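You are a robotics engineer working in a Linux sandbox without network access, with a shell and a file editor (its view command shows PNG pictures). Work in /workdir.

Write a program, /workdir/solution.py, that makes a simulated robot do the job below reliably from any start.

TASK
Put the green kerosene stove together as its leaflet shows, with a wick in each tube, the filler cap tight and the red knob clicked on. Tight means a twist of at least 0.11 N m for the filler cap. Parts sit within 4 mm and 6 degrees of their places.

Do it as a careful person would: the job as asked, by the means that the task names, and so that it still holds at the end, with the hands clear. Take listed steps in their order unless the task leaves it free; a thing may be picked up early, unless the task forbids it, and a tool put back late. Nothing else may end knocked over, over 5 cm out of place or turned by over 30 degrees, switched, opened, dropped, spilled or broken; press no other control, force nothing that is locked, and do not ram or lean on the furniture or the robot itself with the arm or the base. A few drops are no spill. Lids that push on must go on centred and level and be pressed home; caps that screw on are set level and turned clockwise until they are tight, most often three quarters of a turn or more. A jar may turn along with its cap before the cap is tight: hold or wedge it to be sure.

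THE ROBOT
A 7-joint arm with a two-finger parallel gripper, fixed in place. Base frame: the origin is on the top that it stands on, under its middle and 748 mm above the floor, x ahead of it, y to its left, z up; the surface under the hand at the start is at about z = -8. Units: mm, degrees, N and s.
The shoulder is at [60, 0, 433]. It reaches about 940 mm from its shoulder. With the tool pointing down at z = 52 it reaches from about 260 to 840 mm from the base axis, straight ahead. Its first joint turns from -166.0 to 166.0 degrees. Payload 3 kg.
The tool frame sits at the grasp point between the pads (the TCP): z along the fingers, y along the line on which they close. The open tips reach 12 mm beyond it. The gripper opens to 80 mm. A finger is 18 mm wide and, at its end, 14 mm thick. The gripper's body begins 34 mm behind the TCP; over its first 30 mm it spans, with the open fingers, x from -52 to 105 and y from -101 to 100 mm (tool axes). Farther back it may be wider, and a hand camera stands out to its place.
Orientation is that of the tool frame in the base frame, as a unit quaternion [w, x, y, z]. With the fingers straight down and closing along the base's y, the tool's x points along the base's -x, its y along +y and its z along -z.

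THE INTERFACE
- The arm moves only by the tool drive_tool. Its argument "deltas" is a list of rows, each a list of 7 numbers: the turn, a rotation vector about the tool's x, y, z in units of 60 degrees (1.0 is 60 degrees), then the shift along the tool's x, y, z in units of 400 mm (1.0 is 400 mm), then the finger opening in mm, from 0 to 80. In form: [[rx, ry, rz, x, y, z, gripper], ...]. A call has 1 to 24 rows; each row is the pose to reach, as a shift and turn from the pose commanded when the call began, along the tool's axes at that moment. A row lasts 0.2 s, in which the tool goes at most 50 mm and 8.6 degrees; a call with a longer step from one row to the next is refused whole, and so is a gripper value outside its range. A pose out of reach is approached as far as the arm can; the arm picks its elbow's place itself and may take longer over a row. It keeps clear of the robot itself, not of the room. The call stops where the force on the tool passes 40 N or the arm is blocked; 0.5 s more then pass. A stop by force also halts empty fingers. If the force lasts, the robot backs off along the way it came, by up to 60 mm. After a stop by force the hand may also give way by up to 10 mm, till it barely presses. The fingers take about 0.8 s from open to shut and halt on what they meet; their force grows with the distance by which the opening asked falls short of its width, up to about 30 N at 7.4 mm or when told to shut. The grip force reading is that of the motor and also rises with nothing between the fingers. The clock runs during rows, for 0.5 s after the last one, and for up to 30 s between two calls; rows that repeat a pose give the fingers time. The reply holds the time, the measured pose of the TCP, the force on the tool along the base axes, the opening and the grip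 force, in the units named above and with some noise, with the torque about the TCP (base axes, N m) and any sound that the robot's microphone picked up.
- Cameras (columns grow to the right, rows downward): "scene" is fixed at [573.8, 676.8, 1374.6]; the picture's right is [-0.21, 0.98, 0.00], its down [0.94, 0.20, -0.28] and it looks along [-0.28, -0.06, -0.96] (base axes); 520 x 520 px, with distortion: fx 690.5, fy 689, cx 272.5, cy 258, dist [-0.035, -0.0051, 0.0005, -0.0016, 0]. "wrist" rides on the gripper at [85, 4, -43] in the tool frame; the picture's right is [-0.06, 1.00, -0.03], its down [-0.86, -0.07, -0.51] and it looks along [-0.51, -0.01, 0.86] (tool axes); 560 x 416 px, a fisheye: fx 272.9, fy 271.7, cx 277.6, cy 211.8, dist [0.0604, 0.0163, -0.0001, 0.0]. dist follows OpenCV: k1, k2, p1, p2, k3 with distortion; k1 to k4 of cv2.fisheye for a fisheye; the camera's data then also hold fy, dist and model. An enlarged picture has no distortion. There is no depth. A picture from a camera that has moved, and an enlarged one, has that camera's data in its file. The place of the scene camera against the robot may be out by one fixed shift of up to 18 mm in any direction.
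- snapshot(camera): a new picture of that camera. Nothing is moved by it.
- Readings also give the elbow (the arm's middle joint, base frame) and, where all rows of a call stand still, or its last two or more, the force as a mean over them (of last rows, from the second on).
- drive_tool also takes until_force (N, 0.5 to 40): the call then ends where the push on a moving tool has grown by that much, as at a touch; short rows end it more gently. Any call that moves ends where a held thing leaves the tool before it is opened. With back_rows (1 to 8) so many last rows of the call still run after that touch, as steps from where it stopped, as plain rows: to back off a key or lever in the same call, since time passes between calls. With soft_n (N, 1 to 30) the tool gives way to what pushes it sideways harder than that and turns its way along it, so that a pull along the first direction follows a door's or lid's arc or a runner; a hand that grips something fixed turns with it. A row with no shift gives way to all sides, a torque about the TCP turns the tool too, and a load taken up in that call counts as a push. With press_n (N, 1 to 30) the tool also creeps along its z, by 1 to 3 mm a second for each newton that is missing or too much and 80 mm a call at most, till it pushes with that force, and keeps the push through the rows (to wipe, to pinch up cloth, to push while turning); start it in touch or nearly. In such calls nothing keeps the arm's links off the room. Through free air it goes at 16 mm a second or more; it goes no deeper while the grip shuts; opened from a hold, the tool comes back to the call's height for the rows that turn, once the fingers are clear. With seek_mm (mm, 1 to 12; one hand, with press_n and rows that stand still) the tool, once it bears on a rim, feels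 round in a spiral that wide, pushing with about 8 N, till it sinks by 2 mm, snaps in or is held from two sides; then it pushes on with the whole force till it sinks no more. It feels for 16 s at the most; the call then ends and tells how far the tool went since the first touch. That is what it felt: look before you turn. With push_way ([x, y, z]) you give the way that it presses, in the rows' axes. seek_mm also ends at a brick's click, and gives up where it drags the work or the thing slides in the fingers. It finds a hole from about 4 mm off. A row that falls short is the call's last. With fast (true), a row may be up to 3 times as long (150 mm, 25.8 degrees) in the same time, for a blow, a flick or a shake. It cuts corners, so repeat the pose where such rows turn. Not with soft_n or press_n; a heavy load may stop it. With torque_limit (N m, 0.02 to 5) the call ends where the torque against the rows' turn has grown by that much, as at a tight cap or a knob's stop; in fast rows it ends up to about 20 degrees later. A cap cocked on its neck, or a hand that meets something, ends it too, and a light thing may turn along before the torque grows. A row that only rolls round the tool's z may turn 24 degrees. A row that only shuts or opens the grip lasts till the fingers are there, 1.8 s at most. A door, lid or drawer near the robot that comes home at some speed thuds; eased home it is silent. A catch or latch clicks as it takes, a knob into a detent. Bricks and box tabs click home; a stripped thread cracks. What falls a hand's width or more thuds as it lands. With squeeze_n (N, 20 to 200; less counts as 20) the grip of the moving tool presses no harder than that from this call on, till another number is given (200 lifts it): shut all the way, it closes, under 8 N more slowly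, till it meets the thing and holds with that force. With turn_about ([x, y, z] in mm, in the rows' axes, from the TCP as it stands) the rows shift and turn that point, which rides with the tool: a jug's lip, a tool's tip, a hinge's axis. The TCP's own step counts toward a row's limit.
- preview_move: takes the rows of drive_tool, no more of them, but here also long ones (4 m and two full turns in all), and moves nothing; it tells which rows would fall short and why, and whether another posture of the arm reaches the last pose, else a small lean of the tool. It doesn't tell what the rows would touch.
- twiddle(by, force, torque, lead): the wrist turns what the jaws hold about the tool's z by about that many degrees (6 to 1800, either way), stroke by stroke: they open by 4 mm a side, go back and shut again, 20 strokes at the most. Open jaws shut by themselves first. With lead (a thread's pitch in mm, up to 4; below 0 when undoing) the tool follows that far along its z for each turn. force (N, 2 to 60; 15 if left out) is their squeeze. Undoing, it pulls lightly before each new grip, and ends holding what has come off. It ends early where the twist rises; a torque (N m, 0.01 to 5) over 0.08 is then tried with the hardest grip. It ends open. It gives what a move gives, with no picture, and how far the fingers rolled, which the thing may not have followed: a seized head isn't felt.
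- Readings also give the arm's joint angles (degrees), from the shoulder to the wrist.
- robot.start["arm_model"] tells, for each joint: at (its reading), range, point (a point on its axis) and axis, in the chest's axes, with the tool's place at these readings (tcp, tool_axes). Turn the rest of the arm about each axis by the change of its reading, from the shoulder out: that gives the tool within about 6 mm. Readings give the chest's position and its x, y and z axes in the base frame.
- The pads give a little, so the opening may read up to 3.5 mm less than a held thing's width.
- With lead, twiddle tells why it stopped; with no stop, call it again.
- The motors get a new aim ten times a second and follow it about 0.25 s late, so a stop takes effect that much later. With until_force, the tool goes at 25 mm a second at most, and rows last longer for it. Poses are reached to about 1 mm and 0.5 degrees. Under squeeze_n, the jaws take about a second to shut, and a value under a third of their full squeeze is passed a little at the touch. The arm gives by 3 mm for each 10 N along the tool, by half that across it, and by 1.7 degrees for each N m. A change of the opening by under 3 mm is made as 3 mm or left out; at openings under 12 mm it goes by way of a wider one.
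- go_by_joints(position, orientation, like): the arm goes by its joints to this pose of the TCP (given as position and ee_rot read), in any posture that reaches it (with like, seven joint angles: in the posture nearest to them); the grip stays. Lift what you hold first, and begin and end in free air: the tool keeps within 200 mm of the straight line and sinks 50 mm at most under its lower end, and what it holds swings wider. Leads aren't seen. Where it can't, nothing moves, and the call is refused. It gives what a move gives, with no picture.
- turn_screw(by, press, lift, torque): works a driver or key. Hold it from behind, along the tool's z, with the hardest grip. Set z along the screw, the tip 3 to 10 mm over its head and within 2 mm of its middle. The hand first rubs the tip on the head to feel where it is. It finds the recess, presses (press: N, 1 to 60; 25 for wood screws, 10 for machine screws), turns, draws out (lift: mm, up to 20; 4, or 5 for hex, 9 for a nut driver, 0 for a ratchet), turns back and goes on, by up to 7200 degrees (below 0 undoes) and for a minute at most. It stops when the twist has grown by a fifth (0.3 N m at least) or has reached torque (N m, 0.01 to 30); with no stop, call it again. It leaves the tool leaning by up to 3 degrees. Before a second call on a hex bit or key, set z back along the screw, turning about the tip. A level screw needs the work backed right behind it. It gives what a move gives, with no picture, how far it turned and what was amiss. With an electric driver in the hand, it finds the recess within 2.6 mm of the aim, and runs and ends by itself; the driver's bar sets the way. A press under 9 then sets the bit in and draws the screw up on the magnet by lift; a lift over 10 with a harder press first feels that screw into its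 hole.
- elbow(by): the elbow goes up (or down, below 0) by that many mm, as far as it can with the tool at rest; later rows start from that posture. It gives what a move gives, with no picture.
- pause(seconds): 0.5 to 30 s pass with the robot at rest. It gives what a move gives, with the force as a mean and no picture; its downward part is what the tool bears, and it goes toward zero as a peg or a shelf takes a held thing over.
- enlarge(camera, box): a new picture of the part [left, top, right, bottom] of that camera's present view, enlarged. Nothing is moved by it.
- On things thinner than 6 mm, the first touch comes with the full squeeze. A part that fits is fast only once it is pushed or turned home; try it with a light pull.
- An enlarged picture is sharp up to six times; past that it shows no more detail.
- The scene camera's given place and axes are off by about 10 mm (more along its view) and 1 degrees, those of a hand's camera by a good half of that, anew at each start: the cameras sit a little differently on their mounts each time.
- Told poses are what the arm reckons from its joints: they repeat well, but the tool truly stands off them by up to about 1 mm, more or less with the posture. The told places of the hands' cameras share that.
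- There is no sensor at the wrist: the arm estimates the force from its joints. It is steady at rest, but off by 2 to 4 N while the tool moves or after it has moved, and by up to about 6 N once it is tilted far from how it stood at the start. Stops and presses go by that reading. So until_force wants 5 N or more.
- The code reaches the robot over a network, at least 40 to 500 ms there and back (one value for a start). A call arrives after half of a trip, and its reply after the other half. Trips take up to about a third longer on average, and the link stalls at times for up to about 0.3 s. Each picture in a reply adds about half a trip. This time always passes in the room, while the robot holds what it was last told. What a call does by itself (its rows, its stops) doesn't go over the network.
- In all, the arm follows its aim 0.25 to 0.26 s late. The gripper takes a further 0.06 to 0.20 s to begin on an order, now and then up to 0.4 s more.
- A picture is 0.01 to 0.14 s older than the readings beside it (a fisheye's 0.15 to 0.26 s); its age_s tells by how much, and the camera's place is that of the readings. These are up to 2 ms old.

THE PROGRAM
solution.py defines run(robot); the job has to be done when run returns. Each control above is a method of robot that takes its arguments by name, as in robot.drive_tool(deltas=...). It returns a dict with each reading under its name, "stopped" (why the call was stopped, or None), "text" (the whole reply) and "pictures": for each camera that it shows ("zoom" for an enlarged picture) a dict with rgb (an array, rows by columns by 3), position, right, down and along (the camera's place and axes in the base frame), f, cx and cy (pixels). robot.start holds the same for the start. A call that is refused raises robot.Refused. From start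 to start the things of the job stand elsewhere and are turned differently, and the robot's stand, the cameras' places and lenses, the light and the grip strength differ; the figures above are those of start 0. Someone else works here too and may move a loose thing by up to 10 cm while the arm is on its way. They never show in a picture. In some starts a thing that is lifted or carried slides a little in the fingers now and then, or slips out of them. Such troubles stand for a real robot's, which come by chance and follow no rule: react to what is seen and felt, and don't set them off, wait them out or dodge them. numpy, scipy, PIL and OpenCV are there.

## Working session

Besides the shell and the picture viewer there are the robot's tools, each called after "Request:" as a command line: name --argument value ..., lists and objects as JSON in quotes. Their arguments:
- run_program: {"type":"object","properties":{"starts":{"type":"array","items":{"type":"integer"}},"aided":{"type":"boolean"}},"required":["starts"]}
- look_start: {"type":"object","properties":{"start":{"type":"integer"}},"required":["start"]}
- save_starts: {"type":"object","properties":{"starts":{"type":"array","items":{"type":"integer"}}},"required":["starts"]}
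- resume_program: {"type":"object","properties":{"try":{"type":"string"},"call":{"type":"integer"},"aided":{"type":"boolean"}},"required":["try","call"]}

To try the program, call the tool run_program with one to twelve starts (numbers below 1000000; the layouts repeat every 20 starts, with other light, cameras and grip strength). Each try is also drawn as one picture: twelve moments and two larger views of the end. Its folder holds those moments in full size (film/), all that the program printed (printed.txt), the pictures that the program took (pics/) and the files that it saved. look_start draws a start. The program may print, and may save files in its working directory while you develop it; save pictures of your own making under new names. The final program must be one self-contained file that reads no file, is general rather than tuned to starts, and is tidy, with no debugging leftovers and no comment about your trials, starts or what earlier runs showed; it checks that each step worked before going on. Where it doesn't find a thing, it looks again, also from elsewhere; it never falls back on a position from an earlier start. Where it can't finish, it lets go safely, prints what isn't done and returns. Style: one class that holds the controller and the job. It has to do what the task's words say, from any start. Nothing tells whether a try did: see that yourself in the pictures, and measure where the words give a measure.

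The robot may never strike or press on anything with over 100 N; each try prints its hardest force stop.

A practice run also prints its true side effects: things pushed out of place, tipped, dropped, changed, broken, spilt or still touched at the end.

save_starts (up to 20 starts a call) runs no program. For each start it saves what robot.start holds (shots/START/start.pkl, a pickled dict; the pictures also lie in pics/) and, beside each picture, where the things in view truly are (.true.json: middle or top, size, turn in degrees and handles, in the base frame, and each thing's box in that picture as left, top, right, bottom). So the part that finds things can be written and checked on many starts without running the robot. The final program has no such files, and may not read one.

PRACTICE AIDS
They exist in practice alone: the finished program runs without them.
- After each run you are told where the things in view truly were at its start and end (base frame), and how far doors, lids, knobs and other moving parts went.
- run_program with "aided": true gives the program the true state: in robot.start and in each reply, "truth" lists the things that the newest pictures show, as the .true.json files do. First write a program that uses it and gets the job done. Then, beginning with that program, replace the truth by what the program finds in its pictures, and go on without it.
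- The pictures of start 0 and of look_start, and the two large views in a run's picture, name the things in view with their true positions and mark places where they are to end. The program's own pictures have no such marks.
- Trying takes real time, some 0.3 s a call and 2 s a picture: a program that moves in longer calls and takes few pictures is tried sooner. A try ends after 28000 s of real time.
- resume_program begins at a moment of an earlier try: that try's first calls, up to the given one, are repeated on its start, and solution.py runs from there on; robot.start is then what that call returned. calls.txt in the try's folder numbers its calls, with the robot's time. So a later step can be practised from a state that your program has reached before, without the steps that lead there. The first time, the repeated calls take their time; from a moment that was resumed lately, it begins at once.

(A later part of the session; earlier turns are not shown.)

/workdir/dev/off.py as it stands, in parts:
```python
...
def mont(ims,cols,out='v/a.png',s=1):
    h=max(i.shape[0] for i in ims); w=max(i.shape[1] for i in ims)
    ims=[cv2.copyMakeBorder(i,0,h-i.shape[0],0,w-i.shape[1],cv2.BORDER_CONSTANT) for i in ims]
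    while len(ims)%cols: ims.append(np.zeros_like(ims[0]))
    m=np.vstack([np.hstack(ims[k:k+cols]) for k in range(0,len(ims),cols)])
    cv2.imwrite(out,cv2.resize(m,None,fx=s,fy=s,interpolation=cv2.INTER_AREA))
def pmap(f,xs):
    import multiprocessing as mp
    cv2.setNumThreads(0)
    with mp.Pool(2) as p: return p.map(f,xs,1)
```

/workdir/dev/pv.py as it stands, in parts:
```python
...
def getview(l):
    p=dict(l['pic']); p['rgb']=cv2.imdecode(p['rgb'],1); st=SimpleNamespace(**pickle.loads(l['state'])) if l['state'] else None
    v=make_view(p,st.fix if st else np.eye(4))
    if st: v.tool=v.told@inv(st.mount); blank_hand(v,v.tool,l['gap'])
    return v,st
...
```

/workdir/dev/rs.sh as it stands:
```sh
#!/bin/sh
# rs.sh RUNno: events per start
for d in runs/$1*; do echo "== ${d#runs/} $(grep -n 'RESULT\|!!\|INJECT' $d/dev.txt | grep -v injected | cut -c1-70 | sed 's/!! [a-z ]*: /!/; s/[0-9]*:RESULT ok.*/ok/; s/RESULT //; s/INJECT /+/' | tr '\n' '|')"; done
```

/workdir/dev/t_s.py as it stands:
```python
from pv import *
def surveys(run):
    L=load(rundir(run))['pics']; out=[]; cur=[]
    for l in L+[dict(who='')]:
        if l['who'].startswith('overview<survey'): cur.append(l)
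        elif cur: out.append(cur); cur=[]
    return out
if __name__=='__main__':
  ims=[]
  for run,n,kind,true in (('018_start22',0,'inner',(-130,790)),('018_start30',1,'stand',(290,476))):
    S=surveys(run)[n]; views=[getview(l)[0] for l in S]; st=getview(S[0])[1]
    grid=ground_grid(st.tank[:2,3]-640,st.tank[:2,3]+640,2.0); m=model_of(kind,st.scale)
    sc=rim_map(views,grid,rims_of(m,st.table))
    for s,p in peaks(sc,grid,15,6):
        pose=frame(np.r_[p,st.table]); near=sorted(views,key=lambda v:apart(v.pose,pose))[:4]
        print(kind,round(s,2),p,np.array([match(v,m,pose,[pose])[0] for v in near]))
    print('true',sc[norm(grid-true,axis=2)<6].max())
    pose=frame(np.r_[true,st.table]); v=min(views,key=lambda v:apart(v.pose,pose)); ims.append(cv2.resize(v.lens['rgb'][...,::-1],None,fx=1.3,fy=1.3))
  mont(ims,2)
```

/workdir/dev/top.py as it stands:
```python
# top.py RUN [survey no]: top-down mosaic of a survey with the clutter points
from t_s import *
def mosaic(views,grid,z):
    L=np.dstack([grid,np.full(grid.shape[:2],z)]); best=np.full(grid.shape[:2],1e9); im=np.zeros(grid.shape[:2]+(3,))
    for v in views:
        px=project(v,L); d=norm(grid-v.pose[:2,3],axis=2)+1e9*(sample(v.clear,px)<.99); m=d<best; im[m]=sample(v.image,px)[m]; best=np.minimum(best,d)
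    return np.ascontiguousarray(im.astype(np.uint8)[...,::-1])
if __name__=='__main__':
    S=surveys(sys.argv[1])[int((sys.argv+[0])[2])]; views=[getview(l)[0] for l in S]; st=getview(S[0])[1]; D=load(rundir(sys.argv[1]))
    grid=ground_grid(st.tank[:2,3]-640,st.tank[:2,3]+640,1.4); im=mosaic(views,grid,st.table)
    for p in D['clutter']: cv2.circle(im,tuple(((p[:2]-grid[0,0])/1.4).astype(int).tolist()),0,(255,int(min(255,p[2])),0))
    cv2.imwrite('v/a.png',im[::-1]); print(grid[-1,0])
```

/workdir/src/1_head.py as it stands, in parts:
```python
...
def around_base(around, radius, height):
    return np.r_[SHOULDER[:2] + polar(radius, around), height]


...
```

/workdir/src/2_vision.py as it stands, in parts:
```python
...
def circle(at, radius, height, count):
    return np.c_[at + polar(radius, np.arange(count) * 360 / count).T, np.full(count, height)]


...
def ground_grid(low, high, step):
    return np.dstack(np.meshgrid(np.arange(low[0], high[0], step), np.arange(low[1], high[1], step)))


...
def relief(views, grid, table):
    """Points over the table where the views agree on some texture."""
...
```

Request:
run_program --starts '[1,4,15,16,17,18,19,2,10,14]' --aided true

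```text
start 1: the program ran to its end; ended at 3374 s after 1283 calls; force stops 0; side effects: none; picture: runs/023_start1/film.png
truly, at the start (base frame, mm): stove tank middle [162.0, 479.0, 57.0], turned 52.0 degrees; stove wick middle [160.0, 705.0, 32.0], turned 44.0 degrees; stove wick middle [132.0, 673.0, 32.0], turned 178.0 degrees; stove wick middle [127.0, 733.0, 32.0], turned -177.0 degrees; stove wick middle [100.0, 700.0, 32.0], turned -159.0 degrees; stove wick middle [94.0, 760.0, 32.0], turned -47.0 degrees; stove wick middle [67.0, 727.0, 32.0], turned 28.0 degrees; inner flame sleeve middle [-26.0, 807.0, 41.0], turned -126.0 degrees; outer flame sleeve middle [-118.0, 710.0, 49.0], turned -145.0 degrees; flame spreader middle [523.0, 295.0, 12.0], turned -131.0 degrees; heat shield middle [-5.0, 604.0, 56.0], turned 144.0 degrees; pot stand middle [312.0, 249.0, 71.0], turned 177.0 degrees; filler cap middle [441.0, 368.0, 6.0], turned 82.0 degrees; wick knob middle [247.0, 648.0, 7.0], turned -161.0 degrees; stove leaflet middle [-119.0, 430.0, 126.0], turned 137.0 degrees; wick holder middle [113.0, 716.0, 11.0], turned 140.0 degrees
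truly, at the end (base frame, mm): stove tank middle [162.0, 479.0, 57.0], turned 52.0 degrees; stove wick middle [160.0, 705.0, 32.0], turned 44.0 degrees; stove wick middle [134.0, 674.0, 32.0], turned -175.0 degrees; stove wick middle [127.0, 733.0, 32.0], turned -177.0 degrees; stove wick middle [100.0, 700.0, 32.0], turned -159.0 degrees; stove wick middle [172.0, 531.0, 82.0], turned 12.0 degrees; stove wick middle [67.0, 727.0, 32.0], turned 28.0 degrees; inner flame sleeve middle [140.0, 610.0, 22.0], turned -72.0 degrees; outer flame sleeve middle [-118.0, 710.0, 49.0], turned -145.0 degrees; flame spreader middle [523.0, 295.0, 12.0], turned -131.0 degrees; heat shield middle [372.0, 382.0, 56.0], turned 74.0 degrees; pot stand middle [350.0, 93.0, 75.0], turned 143.0 degrees; filler cap middle [230.0, 424.0, 75.0], turned -24.0 degrees; wick knob middle [174.0, 566.0, 75.0], turned 157.0 degrees; wick holder middle [113.0, 716.0, 11.0], turned 140.0 degrees; stove leaflet middle [-119.0, 430.0, 126.0], turned 137.0 degrees

start 4: the program ran to its end; ended at 2059 s after 818 calls; force stops 0; side effects: kero inner on the floor; picture: runs/023_start4/film.png
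truly, at the start (base frame, mm): stove tank middle [118.0, 447.0, 48.0], turned 129.0 degrees; stove wick middle [222.0, 583.0, 24.0], turned 50.0 degrees; stove wick middle [195.0, 555.0, 24.0], turned 178.0 degrees; stove wick middle [195.0, 610.0, 24.0], turned -41.0 degrees; stove wick middle [167.0, 582.0, 24.0], turned -174.0 degrees; stove wick middle [167.0, 638.0, 24.0], turned -155.0 degrees; stove wick middle [139.0, 610.0, 24.0], turned -169.0 degrees; inner flame sleeve middle [37.0, 722.0, 33.0], turned 31.0 degrees; outer flame sleeve middle [-132.0, 699.0, 40.0], turned 107.0 degrees; flame spreader middle [421.0, 326.0, 7.0], turned 113.0 degrees; heat shield middle [288.0, 224.0, 47.0], turned 129.0 degrees; pot stand middle [-20.0, 600.0, 60.0], turned 160.0 degrees; filler cap middle [545.0, 226.0, 1.0], turned 22.0 degrees; wick knob middle [289.0, 477.0, 2.0], turned 35.0 degrees; barrel lid middle [477.0, 158.0, 3.0], turned 145.0 degrees; press barrel middle [449.0, 57.0, 42.0], turned 157.0 degrees
truly, at the end (base frame, mm): stove tank middle [118.0, 447.0, 48.0], turned 128.0 degrees; stove wick middle [207.0, 551.0, 23.0], turned 6.0 degrees; stove wick middle [195.0, 555.0, 24.0], turned 178.0 degrees; stove wick middle [195.0, 610.0, 24.0], turned -41.0 degrees; stove wick middle [167.0, 582.0, 24.0], turned -174.0 degrees; stove wick middle [98.0, 472.0, 97.0], turned -177.0 degrees; stove wick middle [139.0, 611.0, 24.0], turned -168.0 degrees; inner flame sleeve middle [-305.0, 1070.0, -725.0], turned -131.0 degrees; outer flame sleeve middle [-132.0, 699.0, 40.0], turned 107.0 degrees; flame spreader middle [421.0, 326.0, 7.0], turned 113.0 degrees; heat shield middle [288.0, 224.0, 47.0], turned 129.0 degrees; pot stand middle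 [-20.0, 600.0, 60.0], turned 160.0 degrees; filler cap middle [181.0, 497.0, 63.0], turned 29.0 degrees; wick knob middle [43.0, 477.0, 64.0], turned -83.0 degrees; stove leaflet middle [-169.0, 401.0, 122.0], turned 131.0 degrees; folded t-shirt middle [-462.0, 342.0, 35.0], turned -48.0 degrees

start 15: the program ran to its end; ended at 2323 s after 728 calls; force stops 0; side effects: none; picture: runs/023_start15/film.png
truly, at the start (base frame, mm): stove tank middle [142.0, 481.0, 50.0], turned 122.0 degrees; stove wick middle [96.0, 753.0, 24.0], turned 82.0 degrees; stove wick middle [85.0, 712.0, 24.0], turned 8.0 degrees; stove wick middle [55.0, 764.0, 24.0], turned 123.0 degrees; stove wick middle [43.0, 723.0, 24.0], turned -45.0 degrees; stove wick middle [14.0, 776.0, 24.0], turned -41.0 degrees; stove wick middle [2.0, 735.0, 24.0], turned 154.0 degrees; inner flame sleeve middle [-119.0, 772.0, 34.0], turned 30.0 degrees; outer flame sleeve middle [-182.0, 682.0, 42.0], turned 151.0 degrees; flame spreader middle [310.0, 376.0, 5.0], turned 173.0 degrees; heat shield middle [-28.0, 614.0, 49.0], turned 121.0 degrees; pot stand middle [242.0, 226.0, 64.0], turned 40.0 degrees; filler cap middle [316.0, 559.0, -1.0], turned 143.0 degrees; wick knob middle [255.0, 629.0, 0.0], turned -128.0 degrees; stove leaflet middle [-164.0, 411.0, 117.0], turned 139.0 degrees; wick holder middle [49.0, 744.0, 4.0], turned 164.0 degrees
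truly, at the end (base frame, mm): stove tank middle [142.0, 481.0, 50.0], turned 122.0 degrees; stove wick middle [96.0, 753.0, 24.0], turned 82.0 degrees; stove wick middle [85.0, 712.0, 24.0], turned 8.0 degrees; stove wick middle [55.0, 764.0, 24.0], turned 123.0 degrees; stove wick middle [43.0, 723.0, 24.0], turned -45.0 degrees; stove wick middle [14.0, 776.0, 24.0], turned -41.0 degrees; stove wick middle [2.0, 735.0, 24.0], turned 154.0 degrees; inner flame sleeve middle [-119.0, 772.0, 34.0], turned 30.0 degrees; outer flame sleeve middle [-182.0, 682.0, 42.0], turned 151.0 degrees; flame spreader middle [310.0, 376.0, 5.0], turned 173.0 degrees; heat shield middle [-28.0, 614.0, 49.0], turned 121.0 degrees; pot stand middle [242.0, 226.0, 64.0], turned 40.0 degrees; filler cap middle [401.0, 120.0, -1.0], turned -16.0 degrees; wick knob middle [255.0, 629.0, 0.0], turned -128.0 degrees; plunger middle [404.0, 207.0, 51.0], turned 161.0 degrees; press barrel middle [517.0, 140.0, 36.0], turned 131.0 degrees

start 16: the program ran to its end; ended at 3488 s after 1210 calls; force stops 0; side effects: none; picture: runs/023_start16/film.png
truly, at the start (base frame, mm): stove tank middle [433.0, 219.0, 51.0], turned 100.0 degrees; stove wick middle [452.0, 564.0, 25.0], turned 134.0 degrees; stove wick middle [411.0, 552.0, 25.0], turned 31.0 degrees; stove wick middle [440.0, 606.0, 25.0], turned 31.0 degrees; stove wick middle [399.0, 593.0, 25.0], turned -33.0 degrees; stove wick middle [428.0, 647.0, 25.0], turned -18.0 degrees; stove wick middle [387.0, 635.0, 25.0], turned -17.0 degrees; inner flame sleeve middle [650.0, 586.0, 35.0], turned 142.0 degrees; outer flame sleeve middle [595.0, 497.0, 43.0], turned -46.0 degrees; flame spreader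 middle [514.0, 25.0, 6.0], turned 163.0 degrees; heat shield middle [428.0, 445.0, 50.0], turned 100.0 degrees; pot stand middle [362.0, -31.0, 65.0], turned 92.0 degrees; filler cap middle [567.0, 65.0, 0.0], turned 170.0 degrees; wick knob middle [515.0, -73.0, 1.0], turned -158.0 degrees; stove leaflet middle [225.0, 435.0, 121.0], turned 85.0 degrees; wick holder middle [419.0, 599.0, 5.0], turned 107.0 degrees
truly, at the end (base frame, mm): stove tank middle [433.0, 220.0, 51.0], turned 100.0 degrees; stove wick middle [452.0, 564.0, 25.0], turned 134.0 degrees; stove wick middle [411.0, 552.0, 25.0], turned 31.0 degrees; stove wick middle [440.0, 606.0, 25.0], turned 31.0 degrees; stove wick middle [399.0, 593.0, 25.0], turned -33.0 degrees; stove wick middle [428.0, 647.0, 25.0], turned -18.0 degrees; stove wick middle [387.0, 635.0, 25.0], turned -17.0 degrees; inner flame sleeve middle [650.0, 586.0, 35.0], turned 142.0 degrees; outer flame sleeve middle [595.0, 497.0, 43.0], turned -46.0 degrees; flame spreader middle [515.0, 25.0, 6.0], turned 163.0 degrees; heat shield middle [428.0, 445.0, 50.0], turned 100.0 degrees; pot stand middle [339.0, -47.0, 65.0], turned 45.0 degrees; filler cap middle [520.0, 235.0, 69.0], turned 92.0 degrees; wick knob middle [468.0, 90.0, 1.0], turned -141.0 degrees; stove leaflet middle [225.0, 435.0, 121.0], turned 85.0 degrees

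start 17: the program ran to its end; ended at 3826 s after 1554 calls; force stops 0; side effects: none; picture: runs/023_start17/film.png
truly, at the start (base frame, mm): stove tank middle [530.0, 327.0, 49.0], turned 110.0 degrees; stove wick middle [617.0, 548.0, 23.0], turned -90.0 degrees; stove wick middle [576.0, 538.0, 23.0], turned 55.0 degrees; stove wick middle [607.0, 589.0, 23.0], turned 157.0 degrees; stove wick middle [566.0, 579.0, 23.0], turned -74.0 degrees; stove wick middle [597.0, 630.0, 23.0], turned -26.0 degrees; stove wick middle [556.0, 620.0, 23.0], turned 71.0 degrees; inner flame sleeve middle [474.0, 666.0, 33.0], turned -105.0 degrees; outer flame sleeve middle [385.0, 669.0, 40.0], turned 70.0 degrees; flame spreader middle [635.0, 48.0, 4.0], turned -155.0 degrees; heat shield middle [469.0, 517.0, 48.0], turned 95.0 degrees; pot stand middle [398.0, 47.0, 62.0], turned -71.0 degrees; filler cap middle [597.0, 132.0, -2.0], turned -87.0 degrees; wick knob middle [670.0, 348.0, -1.0], turned -124.0 degrees; stove leaflet middle [240.0, 454.0, 121.0], turned 96.0 degrees
truly, at the end (base frame, mm): stove tank middle [531.0, 327.0, 49.0], turned 110.0 degrees; stove wick middle [622.0, 550.0, 23.0], turned -88.0 degrees; stove wick middle [555.0, 461.0, 17.0], turned 52.0 degrees; stove wick middle [611.0, 591.0, 23.0], turned 159.0 degrees; stove wick middle [600.0, 631.0, 23.0], turned -24.0 degrees; stove wick middle [559.0, 620.0, 23.0], turned 73.0 degrees; inner flame sleeve middle [531.0, 327.0, 117.0], turned -101.0 degrees; outer flame sleeve middle [530.0, 327.0, 113.0], turned 95.0 degrees; flame spreader middle [531.0, 326.0, 165.0], turned -150.0 degrees; heat shield middle [531.0, 327.0, 108.0], turned -17.0 degrees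; pot stand middle [524.0, 329.0, 122.0], turned -15.0 degrees; filler cap middle [612.0, 358.0, 66.0], turned -136.0 degrees; wick knob middle [464.0, 383.0, 66.0], turned -87.0 degrees; stove leaflet middle [222.0, 453.0, 121.0], turned 94.0 degrees; folded t-shirt middle [-48.0, 590.0, 31.0], turned -83.0 degrees; folded t-shirt middle [-49.0, 582.0, 10.0], turned -86.0 degrees

start 18: the program ran to its end; ended at 1318 s after 589 calls; force stops 0; side effects: none; picture: runs/023_start18/film.png
truly, at the start (base frame, mm): stove tank middle [239.0, 478.0, 56.0], turned 142.0 degrees; stove wick middle [215.0, 717.0, 32.0], turned 78.0 degrees; stove wick middle [182.0, 691.0, 32.0], turned -48.0 degrees; stove wick middle [189.0, 749.0, 32.0], turned -146.0 degrees; stove wick middle [157.0, 723.0, 32.0], turned -54.0 degrees; stove wick middle [163.0, 782.0, 32.0], turned 150.0 degrees; stove wick middle [131.0, 756.0, 32.0], turned 89.0 degrees; inner flame sleeve middle [74.0, 819.0, 41.0], turned 24.0 degrees; outer flame sleeve middle [-48.0, 674.0, 49.0], turned 148.0 degrees; flame spreader middle [593.0, 291.0, 13.0], turned 99.0 degrees; heat shield middle [62.0, 608.0, 56.0], turned 122.0 degrees; pot stand middle [403.0, 225.0, 70.0], turned 111.0 degrees; filler cap middle [571.0, 390.0, 7.0], turned -21.0 degrees; wick knob middle [496.0, 348.0, 8.0], turned -118.0 degrees; plunger middle [526.0, 99.0, 57.0], turned 95.0 degrees; barrel lid middle [582.0, 199.0, 9.0], turned 77.0 degrees
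truly, at the end (base frame, mm): stove tank middle [239.0, 478.0, 56.0], turned 143.0 degrees; stove wick middle [216.0, 632.0, 26.0], turned 70.0 degrees; stove wick middle [182.0, 691.0, 32.0], turned -48.0 degrees; stove wick middle [211.0, 499.0, 109.0], turned -143.0 degrees; stove wick middle [157.0, 723.0, 32.0], turned -54.0 degrees; stove wick middle [163.0, 782.0, 32.0], turned 150.0 degrees; stove wick middle [131.0, 756.0, 32.0], turned 89.0 degrees; inner flame sleeve middle [49.0, 889.0, 21.0], turned 52.0 degrees; outer flame sleeve middle [-48.0, 674.0, 49.0], turned 148.0 degrees; flame spreader middle [593.0, 291.0, 13.0], turned 99.0 degrees; heat shield middle [62.0, 608.0, 56.0], turned 122.0 degrees; pot stand middle [323.0, 256.0, 70.0], turned 113.0 degrees; filler cap middle [290.0, 546.0, 74.0], turned -123.0 degrees; wick knob middle [153.0, 489.0, 74.0], turned -62.0 degrees; stove leaflet middle [-42.0, 404.0, 130.0], turned 136.0 degrees

start 19: the program ran to its end; ended at 3986 s after 1181 calls; force stops 0; side effects: none; picture: runs/023_start19/film.png
truly, at the start (base frame, mm): stove tank middle [270.0, 481.0, 48.0], turned 145.0 degrees; stove wick middle [193.0, 682.0, 24.0], turned 51.0 degrees; stove wick middle [157.0, 666.0, 24.0], turned 41.0 degrees; stove wick middle [177.0, 718.0, 24.0], turned -113.0 degrees; stove wick middle [141.0, 702.0, 24.0], turned 167.0 degrees; stove wick middle [161.0, 755.0, 24.0], turned -138.0 degrees; stove wick middle [124.0, 738.0, 24.0], turned -120.0 degrees; inner flame sleeve middle [81.0, 803.0, 33.0], turned -55.0 degrees; outer flame sleeve middle [-111.0, 702.0, 40.0], turned 33.0 degrees; flame spreader middle [474.0, 353.0, 6.0], turned 135.0 degrees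; heat shield middle [90.0, 593.0, 47.0], turned -168.0 degrees; pot stand middle [311.0, 157.0, 60.0], turned 145.0 degrees; filler cap middle [391.0, 404.0, 0.0], turned 53.0 degrees; wick knob middle [480.0, 442.0, 1.0], turned -153.0 degrees; stove leaflet middle [-57.0, 414.0, 123.0], turned 136.0 degrees; wick holder middle [159.0, 710.0, 5.0], turned 114.0 degrees
truly, at the end (base frame, mm): stove tank middle [270.0, 481.0, 48.0], turned 145.0 degrees; stove wick middle [193.0, 682.0, 24.0], turned 51.0 degrees; stove wick middle [157.0, 666.0, 24.0], turned 41.0 degrees; stove wick middle [177.0, 718.0, 24.0], turned -113.0 degrees; stove wick middle [141.0, 702.0, 24.0], turned 167.0 degrees; stove wick middle [161.0, 755.0, 24.0], turned -138.0 degrees; stove wick middle [124.0, 738.0, 24.0], turned -120.0 degrees; inner flame sleeve middle [81.0, 803.0, 33.0], turned -55.0 degrees; outer flame sleeve middle [-111.0, 702.0, 40.0], turned 33.0 degrees; flame spreader middle [474.0, 353.0, 6.0], turned 135.0 degrees; heat shield middle [90.0, 593.0, 47.0], turned -168.0 degrees; pot stand middle [311.0, 157.0, 60.0], turned 145.0 degrees; filler cap middle [521.0, 241.0, 0.0], turned 166.0 degrees; wick knob middle [480.0, 442.0, 1.0], turned -153.0 degrees; plunger middle [449.0, 152.0, 60.0], turned 88.0 degrees

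start 2: the program ran to its end; ended at 2407 s after 741 calls; force stops 0; side effects: none; picture: runs/023_start2/film.png
truly, at the start (base frame, mm): stove tank middle [86.0, 523.0, 55.0], turned 135.0 degrees; stove wick middle [80.0, 747.0, 30.0], turned 105.0 degrees; stove wick middle [52.0, 716.0, 30.0], turned 22.0 degrees; stove wick middle [49.0, 776.0, 30.0], turned 102.0 degrees; stove wick middle [21.0, 745.0, 30.0], turned 65.0 degrees; stove wick middle [19.0, 805.0, 30.0], turned -147.0 degrees; stove wick middle [-10.0, 774.0, 30.0], turned -26.0 degrees; inner flame sleeve middle [-130.0, 790.0, 39.0], turned -99.0 degrees; outer flame sleeve middle [-233.0, 744.0, 47.0], turned -140.0 degrees; flame spreader middle [404.0, 331.0, 11.0], turned 177.0 degrees; heat shield middle [-129.0, 613.0, 55.0], turned -52.0 degrees; pot stand middle [196.0, 247.0, 69.0], turned 161.0 degrees; filler cap middle [242.0, 474.0, 5.0], turned -92.0 degrees; wick knob middle [365.0, 456.0, 6.0], turned -44.0 degrees; plunger middle [367.0, 164.0, 61.0], turned 92.0 degrees; barrel lid middle [353.0, 237.0, 6.0], turned 100.0 degrees
truly, at the end (base frame, mm):

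start 10: the program ran to its end; ended at 1556 s after 577 calls; force stops 3, the hardest at 63 N; side effects: kero wick0 on the floor; picture: runs/023_start10/film.png
truly, at the start (base frame, mm): stove tank middle [415.0, 299.0, 49.0], turned 99.0 degrees; stove wick middle [562.0, 485.0, 25.0], turned -165.0 degrees; stove wick middle [524.0, 477.0, 25.0], turned -122.0 degrees; stove wick middle [554.0, 523.0, 25.0], turned 91.0 degrees; stove wick middle [516.0, 515.0, 25.0], turned 4.0 degrees; stove wick middle [547.0, 561.0, 25.0], turned -168.0 degrees; stove wick middle [508.0, 553.0, 25.0], turned -88.0 degrees; inner flame sleeve middle [501.0, 633.0, 34.0], turned 25.0 degrees; outer flame sleeve middle [303.0, 662.0, 41.0], turned 31.0 degrees; flame spreader middle [536.0, -49.0, 8.0], turned -42.0 degrees; heat shield middle [335.0, 24.0, 48.0], turned 9.0 degrees; pot stand middle [364.0, 508.0, 61.0], turned 94.0 degrees; filler cap middle [556.0, 129.0, 2.0], turned 19.0 degrees; wick knob middle [558.0, 177.0, 3.0], turned -103.0 degrees
truly, at the end (base frame, mm): stove tank middle [425.0, 294.0, 49.0], turned 102.0 degrees; stove wick middle [525.0, 477.0, 25.0], turned -121.0 degrees; stove wick middle [555.0, 523.0, 25.0], turned 92.0 degrees; stove wick middle [517.0, 515.0, 25.0], turned 5.0 degrees; stove wick middle [547.0, 561.0, 25.0], turned -167.0 degrees; stove wick middle [509.0, 553.0, 25.0], turned -87.0 degrees; inner flame sleeve middle [501.0, 633.0, 34.0], turned 25.0 degrees; outer flame sleeve middle [303.0, 662.0, 41.0], turned 31.0 degrees; flame spreader middle [536.0, -49.0, 8.0], turned -42.0 degrees; heat shield middle [335.0, 24.0, 48.0], turned 9.0 degrees; pot stand middle [443.0, 490.0, 61.0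], turned 122.0 degrees; filler cap middle [503.0, 310.0, 64.0], turned 92.0 degrees; wick knob middle [372.0, 354.0, 65.0], turned -178.0 degrees; stove leaflet middle [232.0, 348.0, 125.0], turned 76.0 degrees; wick holder middle [536.0, 519.0, 7.0], turned 102.0 degrees

start 14: the program ran to its end; ended at 2845 s after 988 calls; force stops 0; side effects: none; picture: runs/023_start14/film.png
truly, at the start (base frame, mm): stove tank middle [453.0, -123.0, 60.0], turned 70.0 degrees; stove wick middle [669.0, -14.0, 34.0], turned 99.0 degrees; stove wick middle [638.0, 17.0, 34.0], turned 88.0 degrees; stove wick middle [700.0, 17.0, 34.0], turned -6.0 degrees; stove wick middle [669.0, 48.0, 34.0], turned 118.0 degrees; stove wick middle [731.0, 48.0, 34.0], turned 46.0 degrees; stove wick middle [700.0, 79.0, 34.0], turned -47.0 degrees; inner flame sleeve middle [833.0, 135.0, 44.0], turned -53.0 degrees; outer flame sleeve middle [730.0, 191.0, 52.0], turned -71.0 degrees; flame spreader middle [382.0, -406.0, 14.0], turned 61.0 degrees; heat shield middle [576.0, 100.0, 59.0], turned -114.0 degrees; pot stand middle [245.0, -252.0, 74.0], turned 55.0 degrees; filler cap middle [291.0, -83.0, 8.0], turned 53.0 degrees; wick knob middle [436.0, -310.0, 9.0], turned -137.0 degrees; plunger middle [161.0, -419.0, 64.0], turned 92.0 degrees; barrel lid middle [240.0, -443.0, 10.0], turned 26.0 degrees
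truly, at the end (base frame, mm): stove tank middle [453.0, -123.0, 60.0], turned 70.0 degrees; stove wick middle [669.0, -14.0, 34.0], turned 99.0 degrees; stove wick middle [638.0, 17.0, 34.0], turned 88.0 degrees; stove wick middle [700.0, 17.0, 34.0], turned -6.0 degrees; stove wick middle [669.0, 48.0, 34.0], turned 118.0 degrees; stove wick middle [731.0, 48.0, 34.0], turned 46.0 degrees; stove wick middle [700.0, 79.0, 34.0], turned -47.0 degrees; inner flame sleeve middle [833.0, 135.0, 44.0], turned -53.0 degrees; outer flame sleeve middle [730.0, 191.0, 52.0], turned -71.0 degrees; flame spreader middle [382.0, -406.0, 14.0], turned 61.0 degrees; heat shield middle [576.0, 100.0, 59.0], turned -114.0 degrees; pot stand middle [216.0, -293.0, 74.0], turned 109.0 degrees; filler cap middle [369.0, -156.0, 70.0], turned -72.0 degrees; wick knob middle [436.0, -310.0, 9.0], turned -137.0 degrees
```

```bash
cd /workdir && dev/rs.sh 023
```

```text
== 023_start1 85:+cap 5/14 0 h 105|ok|200:+knob 14/19 0 h 90|545:!it could not be stood up|890:!it could not be stood up|ok|1070:+wick 14/17 0 h 130|ok|1091:+inner 13/24 -15 h 128|1320:!the hand met something on its way down|1463:!the hand met something on its way down|1567:!the hand met something on its way down|1570:FAIL inner|
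== 023_start10 95:+cap 3/12 -15 h 29|ok|240:+knob 12/16 0 h 119|381:!it was not found|ok|563:+wick 1/14 -15 h 52|592:!the hand was stopped on its way|596:!the hand was stopped on its way|621:!the hand was stopped on its way|624:FAIL wick|
== 023_start14 118:+cap 8/18 0 h 112|495:!it could not be stood up|667:!it isn't where it was|1054:!it could not be stood up|1057:FAIL cap|
== 023_start15 85:+cap 4/7 -15 h 88|485:!it could not be stood up|599:!it isn't where it was|745:!it isn't where it was|750:FAIL cap|
== 023_start16 104:+cap 3/22 -15 h 30|ok|246:+knob 18/33 0 h 124|601:!it slipped out of the fingers|995:!it could not be stood up|1370:!it could not be stood up|1373:FAIL knob|
== 023_start17 81:+cap 1/14 0 h 30|ok|192:+knob 22/26 0 h 128|302:!the hand met something on its way down|ok|512:+wick 5/11 0 h 88|615:!it isn't where it was|ok|763:+inner 20/23 0 h 150|ok|949:+spreader 13/18 15 h 174|ok|1071:!it was not found|1191:!it was not found|1288:+outer 26/34 15 h 144|ok|1399:+shield 41/45 -15 h 201|ok|1502:!it isn't where it was|1589:+stand 5/28 0 h 30|1686:!it does not sit on its seat|1797:!it was not found|1800:FAIL stand|
== 023_start18 82:+cap 8/18 -15 h 29|ok|195:+knob 1/22 15 h 48|ok|315:+wick 5/13 0 h 48|ok|415:!it slipped out of the fingers|517:!it was not found|578:!it is out of reach|638:!it is out of reach|641:FAIL inner|
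== 023_start19 95:+cap 3/16 15 h 65|484:!it could not be stood up|868:!it could not be stood up|1264:!it could not be stood up|1267:FAIL cap|
== 023_start2 85:+cap 11/15 -15 h 94|204:!it slipped out of the fingers|420:!it slipped out of the fingers|771:!it slipped out of the fingers|775:FAIL cap|
== 023_start4 85:+cap 2/26 0 h 30|ok|201:+knob 5/15 0 h 92|ok|324:+wick 3/11 -15 h 67|ok|445:+inner 10/20 15 h 145|676:!it was not found|812:!it was not found|957:!it was not found|960:FAIL inner|
```

```bash
cd /workdir && cat > dev/ev.sh <<'E'
#!/bin/sh
# ev.sh RUNdir from to: recovery events
sed -n "$2,$3p" runs/$1/dev.txt | grep 'FALLEN\|> plan_grip\|> set_down\|!!\|INJECT\|grip<take\|release<set_down' | sed 's/ el[0-9][-0-9,]* j[-0-9,]*//; s/ Mz [-0-9.]*//; s/ F \[[^]]*\]//; s/FALLEN \[[^]]*\]/FALLEN/; s/  */ /g' | uniq | cut -c1-${W:-120}
E
chmod +x dev/ev.sh; dev/ev.sh 023_start19 95 300; echo; dev/ev.sh 023_start1 200 380; echo;  dev/ev.sh 023_start2 85 210
```

```text
INJECT cap 3/16 15 h 65
!! filler cap: injected
 FALLEN #59 cap q0.93 [377.4 393.1 -0.2] tilt 179 err [-0.6 -0.9 -0.2] tilt 180
 > plan_grip cap cost 66.2 turn -106 tilt 49 slant 131
 > plan_grip stand cost 1.4 turn -27 tilt 0 slant 0
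 > plan_grip cap cost 65.6 turn -106 tilt 49 slant 131
 > plan_grip spreader cost 0.0 turn 5 tilt 0 slant 0
 > plan_grip cap cost 66.2 turn -106 tilt 49 slant 131
 > plan_grip knob cost 0.1 turn 29 tilt 0 slant 0
 > plan_grip cap cost 66.2 turn -106 tilt 49 slant 131
158 t424 grip<take<pick [376.9 392.7 11.4] h-10 g 25.8 33.1
 > set_down cap cost 68.5 (best 68.5) turn 90 tilt 21 part tilt 110 [526.9 223.1]
165 t462 release<set_down<pick [536.5 219.3 11.1] h160 g 33.6 0.1
 FALLEN #66 cap q0.97 [509.4 237.8 0.1] tilt 179 err [-1.6 -0.2 0.1] tilt 180
 > plan_grip cap cost 63.9 turn -2 tilt 50 slant 131
 > plan_grip stand cost 1.4 turn -27 tilt 0 slant 0
 > plan_grip cap cost 63.6 turn -32 tilt 50 slant 131
 > plan_grip spreader cost 0.0 turn 5 tilt 0 slant 0
 > plan_grip cap cost 63.9 turn -2 tilt 50 slant 131
 > plan_grip knob cost 0.1 turn 29 tilt 0 slant 0
 > plan_grip cap cost 63.9 turn -2 tilt 50 slant 131
189 t539 grip<take<pick [510.4 237.2 12.3] h71 g 26.9 32.7
 > set_down cap cost 63.6 (best 63.6) turn 90 tilt 21 part tilt 110 [510.4 217.1]
195 t569 release<set_down<pick [520.6 212.9 11.8] h160 g 34.9 0.1
 FALLEN #73 cap q0.93 [489.7 233. 0.8] tilt 179 err [-1.3 0. 0.8] tilt 180
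 > plan_grip cap cost 62.3 turn -6 tilt 48 slant 131
 > plan_grip stand cost 1.4 turn -27 tilt 0 slant 0
 > plan_grip cap cost 62.0 turn 3 tilt 48 slant 131
 > plan_grip spreader cost 0.0 turn 5 tilt 0 slant 0
 > plan_grip cap cost 62.3 turn -6 tilt 48 slant 131
 > plan_grip knob cost 0.1 turn 29 tilt 0 slant 0
 > plan_grip cap cost 62.3 turn -6 tilt 48 slant 131
219 t649 grip<take<pick [490.4 231.2 12.8] h67 g 25.6 33.0
 > set_down cap cost 64.3 (best 64.3) turn 90 tilt 18 part tilt 113 [510.4 221.5]
225 t679 release<set_down<pick [521. 216.9 12.4] h160 g 33.6 0.0
 FALLEN #80 cap q0.96 [493.1 227.6 0.6] tilt 179 err [-0.9 -0.4 0.6] tilt 180
 > plan_grip cap cost 63.1 turn -14 tilt 48 slant 131
 > plan_grip cap cost 62.5 turn 36 tilt 48 slant 131
 > plan_grip stand cost 1.4 turn -27 tilt 0 slant 0
 > plan_grip cap cost 62.8 turn 6 tilt 48 slant 131
 > plan_grip spreader cost 0.0 turn 5 tilt 0 slant 0
 > plan_grip cap cost 63.1 turn -14 tilt 48 slant 131
 > plan_grip knob cost 0.1 turn 29 tilt 0 slant 0
 > plan_grip cap cost 63.1 turn -14 tilt 48 slant 131
249 t758 grip<take<pick [493.9 226.8 12.8] h59 g 25.6 32.9
 > set_down cap cost 64.3 (best 64.3) turn 90 tilt 21 part tilt 110 [523.8 226.6]
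255 t788 release<set_down<pick [534. 221.8 12.4] h160 g 33.6 0.3
 FALLEN #87 cap q0.97 [505.5 231.5 0.6] tilt 179 err [-0.5 0.5 0.6] tilt 180
 > plan_grip cap cost 62.6 turn -4 tilt 49 slant 131
 > plan_grip stand cost 1.4 turn -27 tilt 0 slant 0
 > plan_grip cap cost 62.5 turn 16 tilt 48 slant 131
 > plan_grip spreader cost 0.0 turn 5 tilt 0 slant 0
 > plan_grip cap cost 62.6 turn -4 tilt 49 slant 131
 > plan_grip knob cost 0.1 turn 29 tilt 0 slant 0
 > plan_grip cap cost 62.6 turn -4 tilt 49 slant 131

INJECT knob 14/19 0 h 90
!! red knob: injected
 FALLEN #93 knob q0.81 [223.3 593.1 11.3] tilt 89 err [-0.7 -0.9 0.3] tilt 90
 > plan_grip knob cost 62.4 turn -40 tilt 28 slant 76
 > plan_grip shield cost 1.2 turn 27 tilt 0 slant 0
 > plan_grip knob cost 62.4 turn -40 tilt 28 slant 76
256 t591 grip<take<pick [224.7 594. 14.3] h81 g 18.5 33.9
 > set_down knob cost 44.2 (best 44.2) turn 121 tilt 18 part tilt 70 [374.6 433.3]
261 t616 release<set_down<pick [375.3 433.8 15.6] h-140 g 26.2 0.0
 FALLEN #100 knob q0.85 [358.5 424.6 12.5] tilt 90 err [-0.5 -0.4 1.5] tilt 90
 > plan_grip knob cost 48.3 turn 26 tilt 21 slant 84
 > plan_grip knob cost 26.4 turn -148 tilt 49 slant 42
 > plan_grip stand cost 1.6 turn -11 tilt 0 slant 0
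 > plan_grip knob cost 48.3 turn 26 tilt 21 slant 84
 > plan_grip spreader cost 0.0 turn -17 tilt 0 slant 0
 > plan_grip stand cost 1.6 turn -11 tilt 0 slant 0
281 t672 grip<take<pick [393. 214. 130.3] h67 g 17.8 33.7
 > set_down stand cost 9.5 (best 9.5) turn -0 tilt 0 part tilt 1 [293. 244.4]
286 t684 release<set_down<pick [377.8 224.5 130.7] h80 g 25.9 0.1
 FALLEN #107 stand q0.96 [294. 246.6 70.6] tilt 0 err [-1. -0.4 -0.4] tilt 0
 > plan_grip knob cost 47.8 turn 26 tilt 21 slant 84
 > plan_grip spreader cost 0.0 turn 3 tilt 0 slant 0
 > plan_grip knob cost 26.4 turn -148 tilt 49 slant 42
 > plan_grip stand cost 1.7 turn -5 tilt 0 slant 0
305 t747 grip<take<pick [379.8 223.4 129.3] h75 g 17.8 34.0
 > set_down stand cost 9.2 (best 9.2) turn 2 tilt 0 part tilt 0 [299.8 233.4]
310 t758 release<set_down<pick [384.4 212.8 129.9] h80 g 25.9 0.1
 FALLEN #114 stand q0.93 [300.8 234.9 70.3] tilt 0 err [-0.2 -1.1 -0.7] tilt 0
 > plan_grip knob cost 43.3 turn 26 tilt 17 slant 77
 > plan_grip spreader cost 0.0 turn -7 tilt 0 slant 0
 > plan_grip knob cost 26.4 turn -148 tilt 49 slant 42
 > plan_grip stand cost 1.7 turn -3 tilt 0 slant 0
329 t821 grip<take<pick [386.1 212.5 129.3] h75 g 17.8 33.7
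 > set_down stand cost 8.9 (best 8.9) turn 0 tilt 0 part tilt 1 [296.8 242.7]
334 t832 release<set_down<pick [381.8 223.2 130.3] h80 g 25.9 0.0
 FALLEN #121 stand q0.95 [298.5 244.9 71.2] tilt 0 err [ 0.5 -0.1 0.2] tilt 0
 > plan_grip knob cost 47.6 turn 26 tilt 21 slant 84
 > plan_grip spreader cost 0.0 turn -7 tilt 0 slant 0
 > plan_grip knob cost 26.4 turn -148 tilt 49 slant 42
 > plan_grip stand cost 1.7 turn -4 tilt 0 slant 0

INJECT cap 11/15 -15 h 94
!! filler cap: injected
 FALLEN #58 cap q0.97 [218.4 591. 5.3] tilt 179 err [ 0.4 -1. 0.3] tilt 180
 > plan_grip cap cost 63.1 turn -93 tilt 49 slant 131
 > plan_grip knob cost 0.0 turn -1 tilt 0 slant 0
 > plan_grip cap cost 63.1 turn -93 tilt 49 slant 131
166 t404 grip<take<pick [218.6 592.2 17.1] h27 g 27.4 24.7
 > set_down cap cost 68.7 (best 68.7) turn 91 tilt 21 part tilt 109 [258.6 421.5]
172 t438 release<set_down<pick [269.5 424.9 17.5] h-160 g 35.2 0.0
 FALLEN #65 cap q0.97 [239.4 414.1 5.4] tilt 179
 > plan_grip cap cost 64.6 turn -93 tilt 49 slant 131
 > plan_grip cap cost 62.9 turn -103 tilt 49 slant 131
 > plan_grip stand cost 1.7 turn 29 tilt 0 slant 0
 > plan_grip cap cost 64.6 turn -93 tilt 49 slant 131
 > plan_grip spreader cost 0.0 turn -19 tilt 0 slant 0
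 > plan_grip cap cost 64.6 turn -93 tilt 49 slant 131
 > plan_grip knob cost 0.0 turn -1 tilt 0 slant 0
 > plan_grip cap cost 64.6 turn -93 tilt 49 slant 131
196 t521 grip<take<pick [239.8 414.4 16.8] h19 g 27.4 25.5
 > set_down cap cost 66.2 (best 66.2) turn 91 tilt 21 part tilt 107 [259.3 424.2]
!! filler cap: it slipped out of the fingers
```

```bash
cd /workdir && dev/ev.sh 023_start16 246 480 | grep -v 'plan_grip s'; echo;  dev/ev.sh 023_start1 1091 1330| grep -v 'plan_grip s'; sed -n '1314,1320p' runs/023_start1/dev.txt | cut -c1-150; echo; sed -n '199,204p' runs/023_start2/dev.txt | cut -c1-200; echo; sed -n '589,597p;620p' runs/023_start10/dev.txt | cut -c1-190
```

```text
INJECT knob 18/33 0 h 124
!! red knob: injected
 FALLEN #103 knob q0.93 [466.9 90.6 -1.2] tilt 179 err [-1.1 0.6 -2.2] tilt 180
 > plan_grip knob cost 129.3 turn 43 tilt 14 slant 166
 > plan_grip knob cost 69.4 turn -148 tilt 49 slant 131
 > plan_grip knob cost 129.3 turn 43 tilt 14 slant 166
287 t708 grip<take<pick [439.7 -73.2 122.9] h62 g 20.9 40.9
 > set_down stand cost 14.8 (best 14.8) turn -2 tilt 0 part tilt 0 [329.4 -43.6]
293 t722 release<set_down<pick [ 360.6 -126.5 123.2] h20 g 29.0 0.0
 FALLEN #110 stand q0.94 [329.1 -43.5 63.2] tilt 0 err [-0.9 0.5 -1.8] tilt 0
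 > plan_grip knob cost 93.7 turn 43 tilt 1 slant 180
 > plan_grip knob cost 85.9 turn -98 tilt 50 slant 131
 > plan_grip knob cost 69.4 turn -148 tilt 49 slant 131
316 t798 grip<take<pick [ 362. -127.5 122.2] h21 g 20.9 41.0
 > set_down stand cost 14.8 (best 14.8) turn -3 tilt 0 part tilt 1 [321.8 -37. ]
322 t816 release<set_down<pick [ 351.9 -119.2 121. ] h20 g 29.0 0.0
 FALLEN #117 stand q0.97 [321.7 -35.6 63.5] tilt 0 err [-1.3 0.4 -1.5] tilt 0
 > plan_grip knob cost 97.8 turn -98 tilt 50 slant 131
 > plan_grip knob cost 79.8 turn -98 tilt 50 slant 131
 > plan_grip knob cost 69.4 turn -148 tilt 49 slant 131
346 t896 grip<take<pick [ 352.2 -118.9 122.6] h20 g 20.9 41.1
 > set_down stand cost 14.4 (best 14.4) turn -2 tilt 0 part tilt 0 [322.4 -39.7]
351 t908 release<set_down<pick [ 353. -122.8 122.6] h20 g 29.0 0.1
 FALLEN #124 stand q0.96 [321.7 -38.8 64.8] tilt 0 err [-0.3 1.2 -0.2] tilt 0
 > plan_grip knob cost 93.2 turn 33 tilt 7 slant 173
 > plan_grip knob cost 79.9 turn -98 tilt 50 slant 131
 > plan_grip knob cost 69.4 turn -148 tilt 49 slant 131
374 t983 grip<take<pick [ 352.3 -123.1 124.3] h20 g 20.9 41.2
 > set_down stand cost 15.0 (best 15.0) turn -4 tilt 0 part tilt 0 [321.9 -33. ]
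379 t995 release<set_down<pick [ 354.1 -115.6 123.2] h20 g 29.0 0.1
 FALLEN #131 stand q0.97 [321.6 -31.8 63.5] tilt 0 err [-0.4 0.2 -1.5] tilt 0
 > plan_grip knob cost 98.8 turn -98 tilt 50 slant 131
 > plan_grip knob cost 80.8 turn -98 tilt 50 slant 131
 > plan_grip knob cost 69.4 turn -148 tilt 49 slant 131
403 t1076 grip<take<pick [ 353.6 -115.3 122.4] h21 g 20.9 40.9
 > set_down stand cost 13.7 (best 13.7) turn -2 tilt 0 part tilt 0 [323.5 -45. ]
408 t1087 release<set_down<pick [ 354.9 -127.7 122.6] h20 g 29.0 0.1

INJECT inner 13/24 -15 h 128
!! inner sleeve: injected
 FALLEN #353 inner q0.94 [140.1 609.1 22.1] tilt 90 err [ 0.1 -0.9 0.1] tilt 90
 > plan_grip inner cost 109.8 turn 67 tilt 10 slant 91
 > plan_grip inner cost 50.4 turn 71 tilt 28 slant 70
1077 t2901 grip<take<pick [-16.7 541.6 117. ] h169 g 2.8 34.2
 > set_down shield cost 7.0 (best 7.0) turn -1 tilt 0 part tilt 1 [373.6 381.9]
1083 t2917 release<set_down<pick [310.2 372.3 119.2] h100 g 10.8 0.0
 FALLEN #360 shield q0.97 [372.1 381.7 56.6] tilt 0 err [ 0.1 -0.3 0.6] tilt 0
 > plan_grip inner cost 50.4 turn 71 tilt 28 slant 70
!! inner sleeve: the hand met something on its way down
1096 t2953 follow<fly<take  [113.2 602.1 168.8] h-159 F [1.3 2.4 0.8] Mz -0.15 g 60.5 0.1 el623,-22 j75,40,18,-43,62,-83
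   #364 confirm<take inner 0.97 [181.4 623.   22. ] tilt 89.8  err [ 0.4 -0.3  0.1] tilt 90 
1098 t2958 follow<feel<lower  [113.6 601.4  69.1] h-158 F [0.5 2.2 1.8] Mz -0.06 g 60.5 0.0 el562,-21 j77,52,15,-48,56,-78
   #365 confirm<take inner 0.92 [181.7 623.6  22. ] tilt 89.8  err [0.7 0.3 0.1] tilt 90 
1100 t2960 follow<feel<lower  [113.7 602.3  62.4] h-158 F [0.  3.1 1.9] Mz -0.11 g 60.5 0.1 el557,-20 j77,54,15,-48,56,-78 stopped in row 5: the force
1101 t2961 follow<feel<lower  [113.7 602.5  62.4] h-158 F [0.1 2.8 1.7] Mz -0.04 g 60.5 0.1 el557,-20 j77,54,15,-48,56,-78 stopped in row 2: the force
!! inner sleeve: the hand met something on its way down

197 t523 follow<rise<take  [239.3 414.2  47.3] h19 F [-0.2 -2.3 -0.7] Mz -0.12 g 27.4 25.2 el576,-54 j56,49,1,30,66,14
   #71 track_load<set_down cap 0.98 [239.3 414.3  43. ] tilt 177.1  err [ 0.6  0.6 -0.1] tilt 180 slide [-0.3 -0.4  0.4] [-0.1 -2.5 -0.2]
   #71 track_load<set_down cap 0.81 [239.3 414.7  41.4] tilt 174.7  err [ 0.9  1.  -1.5] tilt 180 slide [-1.4 -0.1  1.4] [ 0.1 -5.   0.1]
  > set_down cap cost 66.2 (best 66.2) turn 91 tilt 21 part tilt 107 [259.3 424.2]
199 t544 follow<fly<set_down  [246.7 418.4 107. ] h67 F [ 0.  -1.1 -0.2] Mz 0.17 g 0.0 17.4 el675,4 j67,28,-1,3,2,-3 stopped in row 17: the held thing left the tool; the commanded pose is now the meas
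!! filler cap: it slipped out of the fingers

531 t1460 go_by_joints<swing<hover go_by_joints [ 56.6 499.6 457.7] h90 F [-0.2 -1.1 -0.2] Mz -0.07 g 17.2 0.1 el733,1 j92,9,-1,0,98,0
533 t1463 go_by_joints<swing<hover go_by_joints [-44.7 574.4 448.6] h100 F [-0.1 -0.2 -1.1] Mz -0.08 g 17.2 0.0 el642,-2 j99,36,1,-0,120,1
535 t1477 follow<fly<inspect  [199.4 506.1 263.1] h83 F [-0.7 -1.4  0.9] Mz -0.16 g 16.9 0.1 el728,9 j83,11,-8,1,37,-10 stopped in row 23: the force on the tool passed its limit at
!! wick: the hand was stopped on its way
536 t1479 follow<rise<withdraw  [199.  506.3 293.4] h83 F [ 0.2 -1.9 -0.6] Mz -0.05 g 17.2 0.1 el736,6 j82,8,-8,1,41,-9
537 t1481 follow<fly<withdraw  [199.  506.2 299.7] h83 F [ 0.1 -1.9 -0.5] Mz -0.16 g 17.2 0.0 el737,5 j82,7,-8,0,42,-9
538 t1483 follow<fly<inspect  [281.6 461.3 220.6] h77 F [-0.7 -1.1  0.5] Mz -0.08 g 17.2 0.0 el718,14 j74,15,-10,5,30,-16 stopped in row 8: the force on the tool passed its limit at 
!! wick: the hand was stopped on its way
539 t1485 follow<rise<withdraw  [280.7 461.5 251. ] h77 F [ 0.  -1.2 -1.1] Mz -0.06 g 17.2 0.0 el728,11 j75,11,-10,3,34,-15
575 t1553 follow<fly<inspect  [284.1 455.2 282.4] h65 F [-2.3  1.3  0.8] Mz -0.11 g 16.9 0.0 el740,7 j77,6,-12,-0,36,-0 stopped in row 6: the force on the tool passed its limit at 
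```

```bash
cd /workdir && cat > dev/t_cl.py <<'E'
from top import *
def one(a):
    run,n=a.split(':'); S=surveys(run)[int(n)]; views=[getview(l)[0] for l in S]; st=getview(S[0])[1]
    rim = np.array([around_base(around + more, 960, 0) for around in st.stations for more in (-20, 0, 20)]); g=ground_grid(rim.min(0), rim.max(0), 2.0)
    C=relief(views,g,st.table)
    grid=ground_grid(st.tank[:2,3]-500,st.tank[:2,3]+500,2); im=mosaic(views,grid,st.table); P=lambda p:tuple(((p[:2]-grid[0,0])/2).astype(int).tolist())
    for p in C: cv2.circle(im,P(p),0,(255,int(min(255,p[2])),0) if p[2]<200 else (0,0,255))
    return im[::-1]
mont(pmap(one,sys.argv[1:]),3)
E
python dev/t_cl.py 023_start10:0 023_start10:3 023_start10:4 ; dev/ev.sh 023_start10 240 563 | grep 'grip<\|FALLEN\|set_down'
```

```text
 FALLEN nothing
 FALLEN #115 knob q0.50 [466.2 351.4 43.8] tilt 86 err [ 6.2 -1.6 -19.2] tilt 90
 FALLEN #115 knob q0.51 [464.7 351.7 61.9] tilt 91 err [ 4.7 -1.3 -1.1] tilt 90
 FALLEN #115 knob q0.43 [468.6 350.6 94.7] tilt 112 err [ 8.6 -2.4 31.7] tilt 90
 FALLEN nothing
 FALLEN #162 knob q0.54 [464.8 352. 48.8] tilt 87 err [ 4.8 -1. -14.2] tilt 90
 FALLEN #162 knob q0.49 [464.6 352.7 62.5] tilt 93 err [ 4.6 -0.3 -0.5] tilt 90
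 FALLEN #162 knob q0.39 [469.8 344.6 98.2] tilt 113 err [ 9.8 -8.4 35.2] tilt 90
 FALLEN nothing
 FALLEN #170 knob q0.61 [460.1 352.7 50.4] tilt 85 err [ 0.1 -0.3 -12.6] tilt 90
 FALLEN #170 knob q0.91 [459.6 352.7 62.6] tilt 91 err [-0.4 -0.3 -0.4] tilt 90
441 t1251 grip<take<pick [461.1 360. 74.5] h82 g 23.1 28.0
 > set_down knob cost 34.8 (best 34.8) turn -59 tilt 45 part tilt 47 [500.8 109.9]
449 t1277 release<set_down<pick [514. 112.6 13. ] h-0 g 31.2 0.2
 FALLEN #177 knob q0.97 [513.3 115.1 3. ] tilt 0 err [-0.7 0.1 0. ] tilt 0
467 t1334 grip<take<pick [514.7 115.6 12.8] h72 g 23.3 28.1
493 t1397 grip<take<pick [562.3 484.9 48.1] h140 g 9.1 27.7
```

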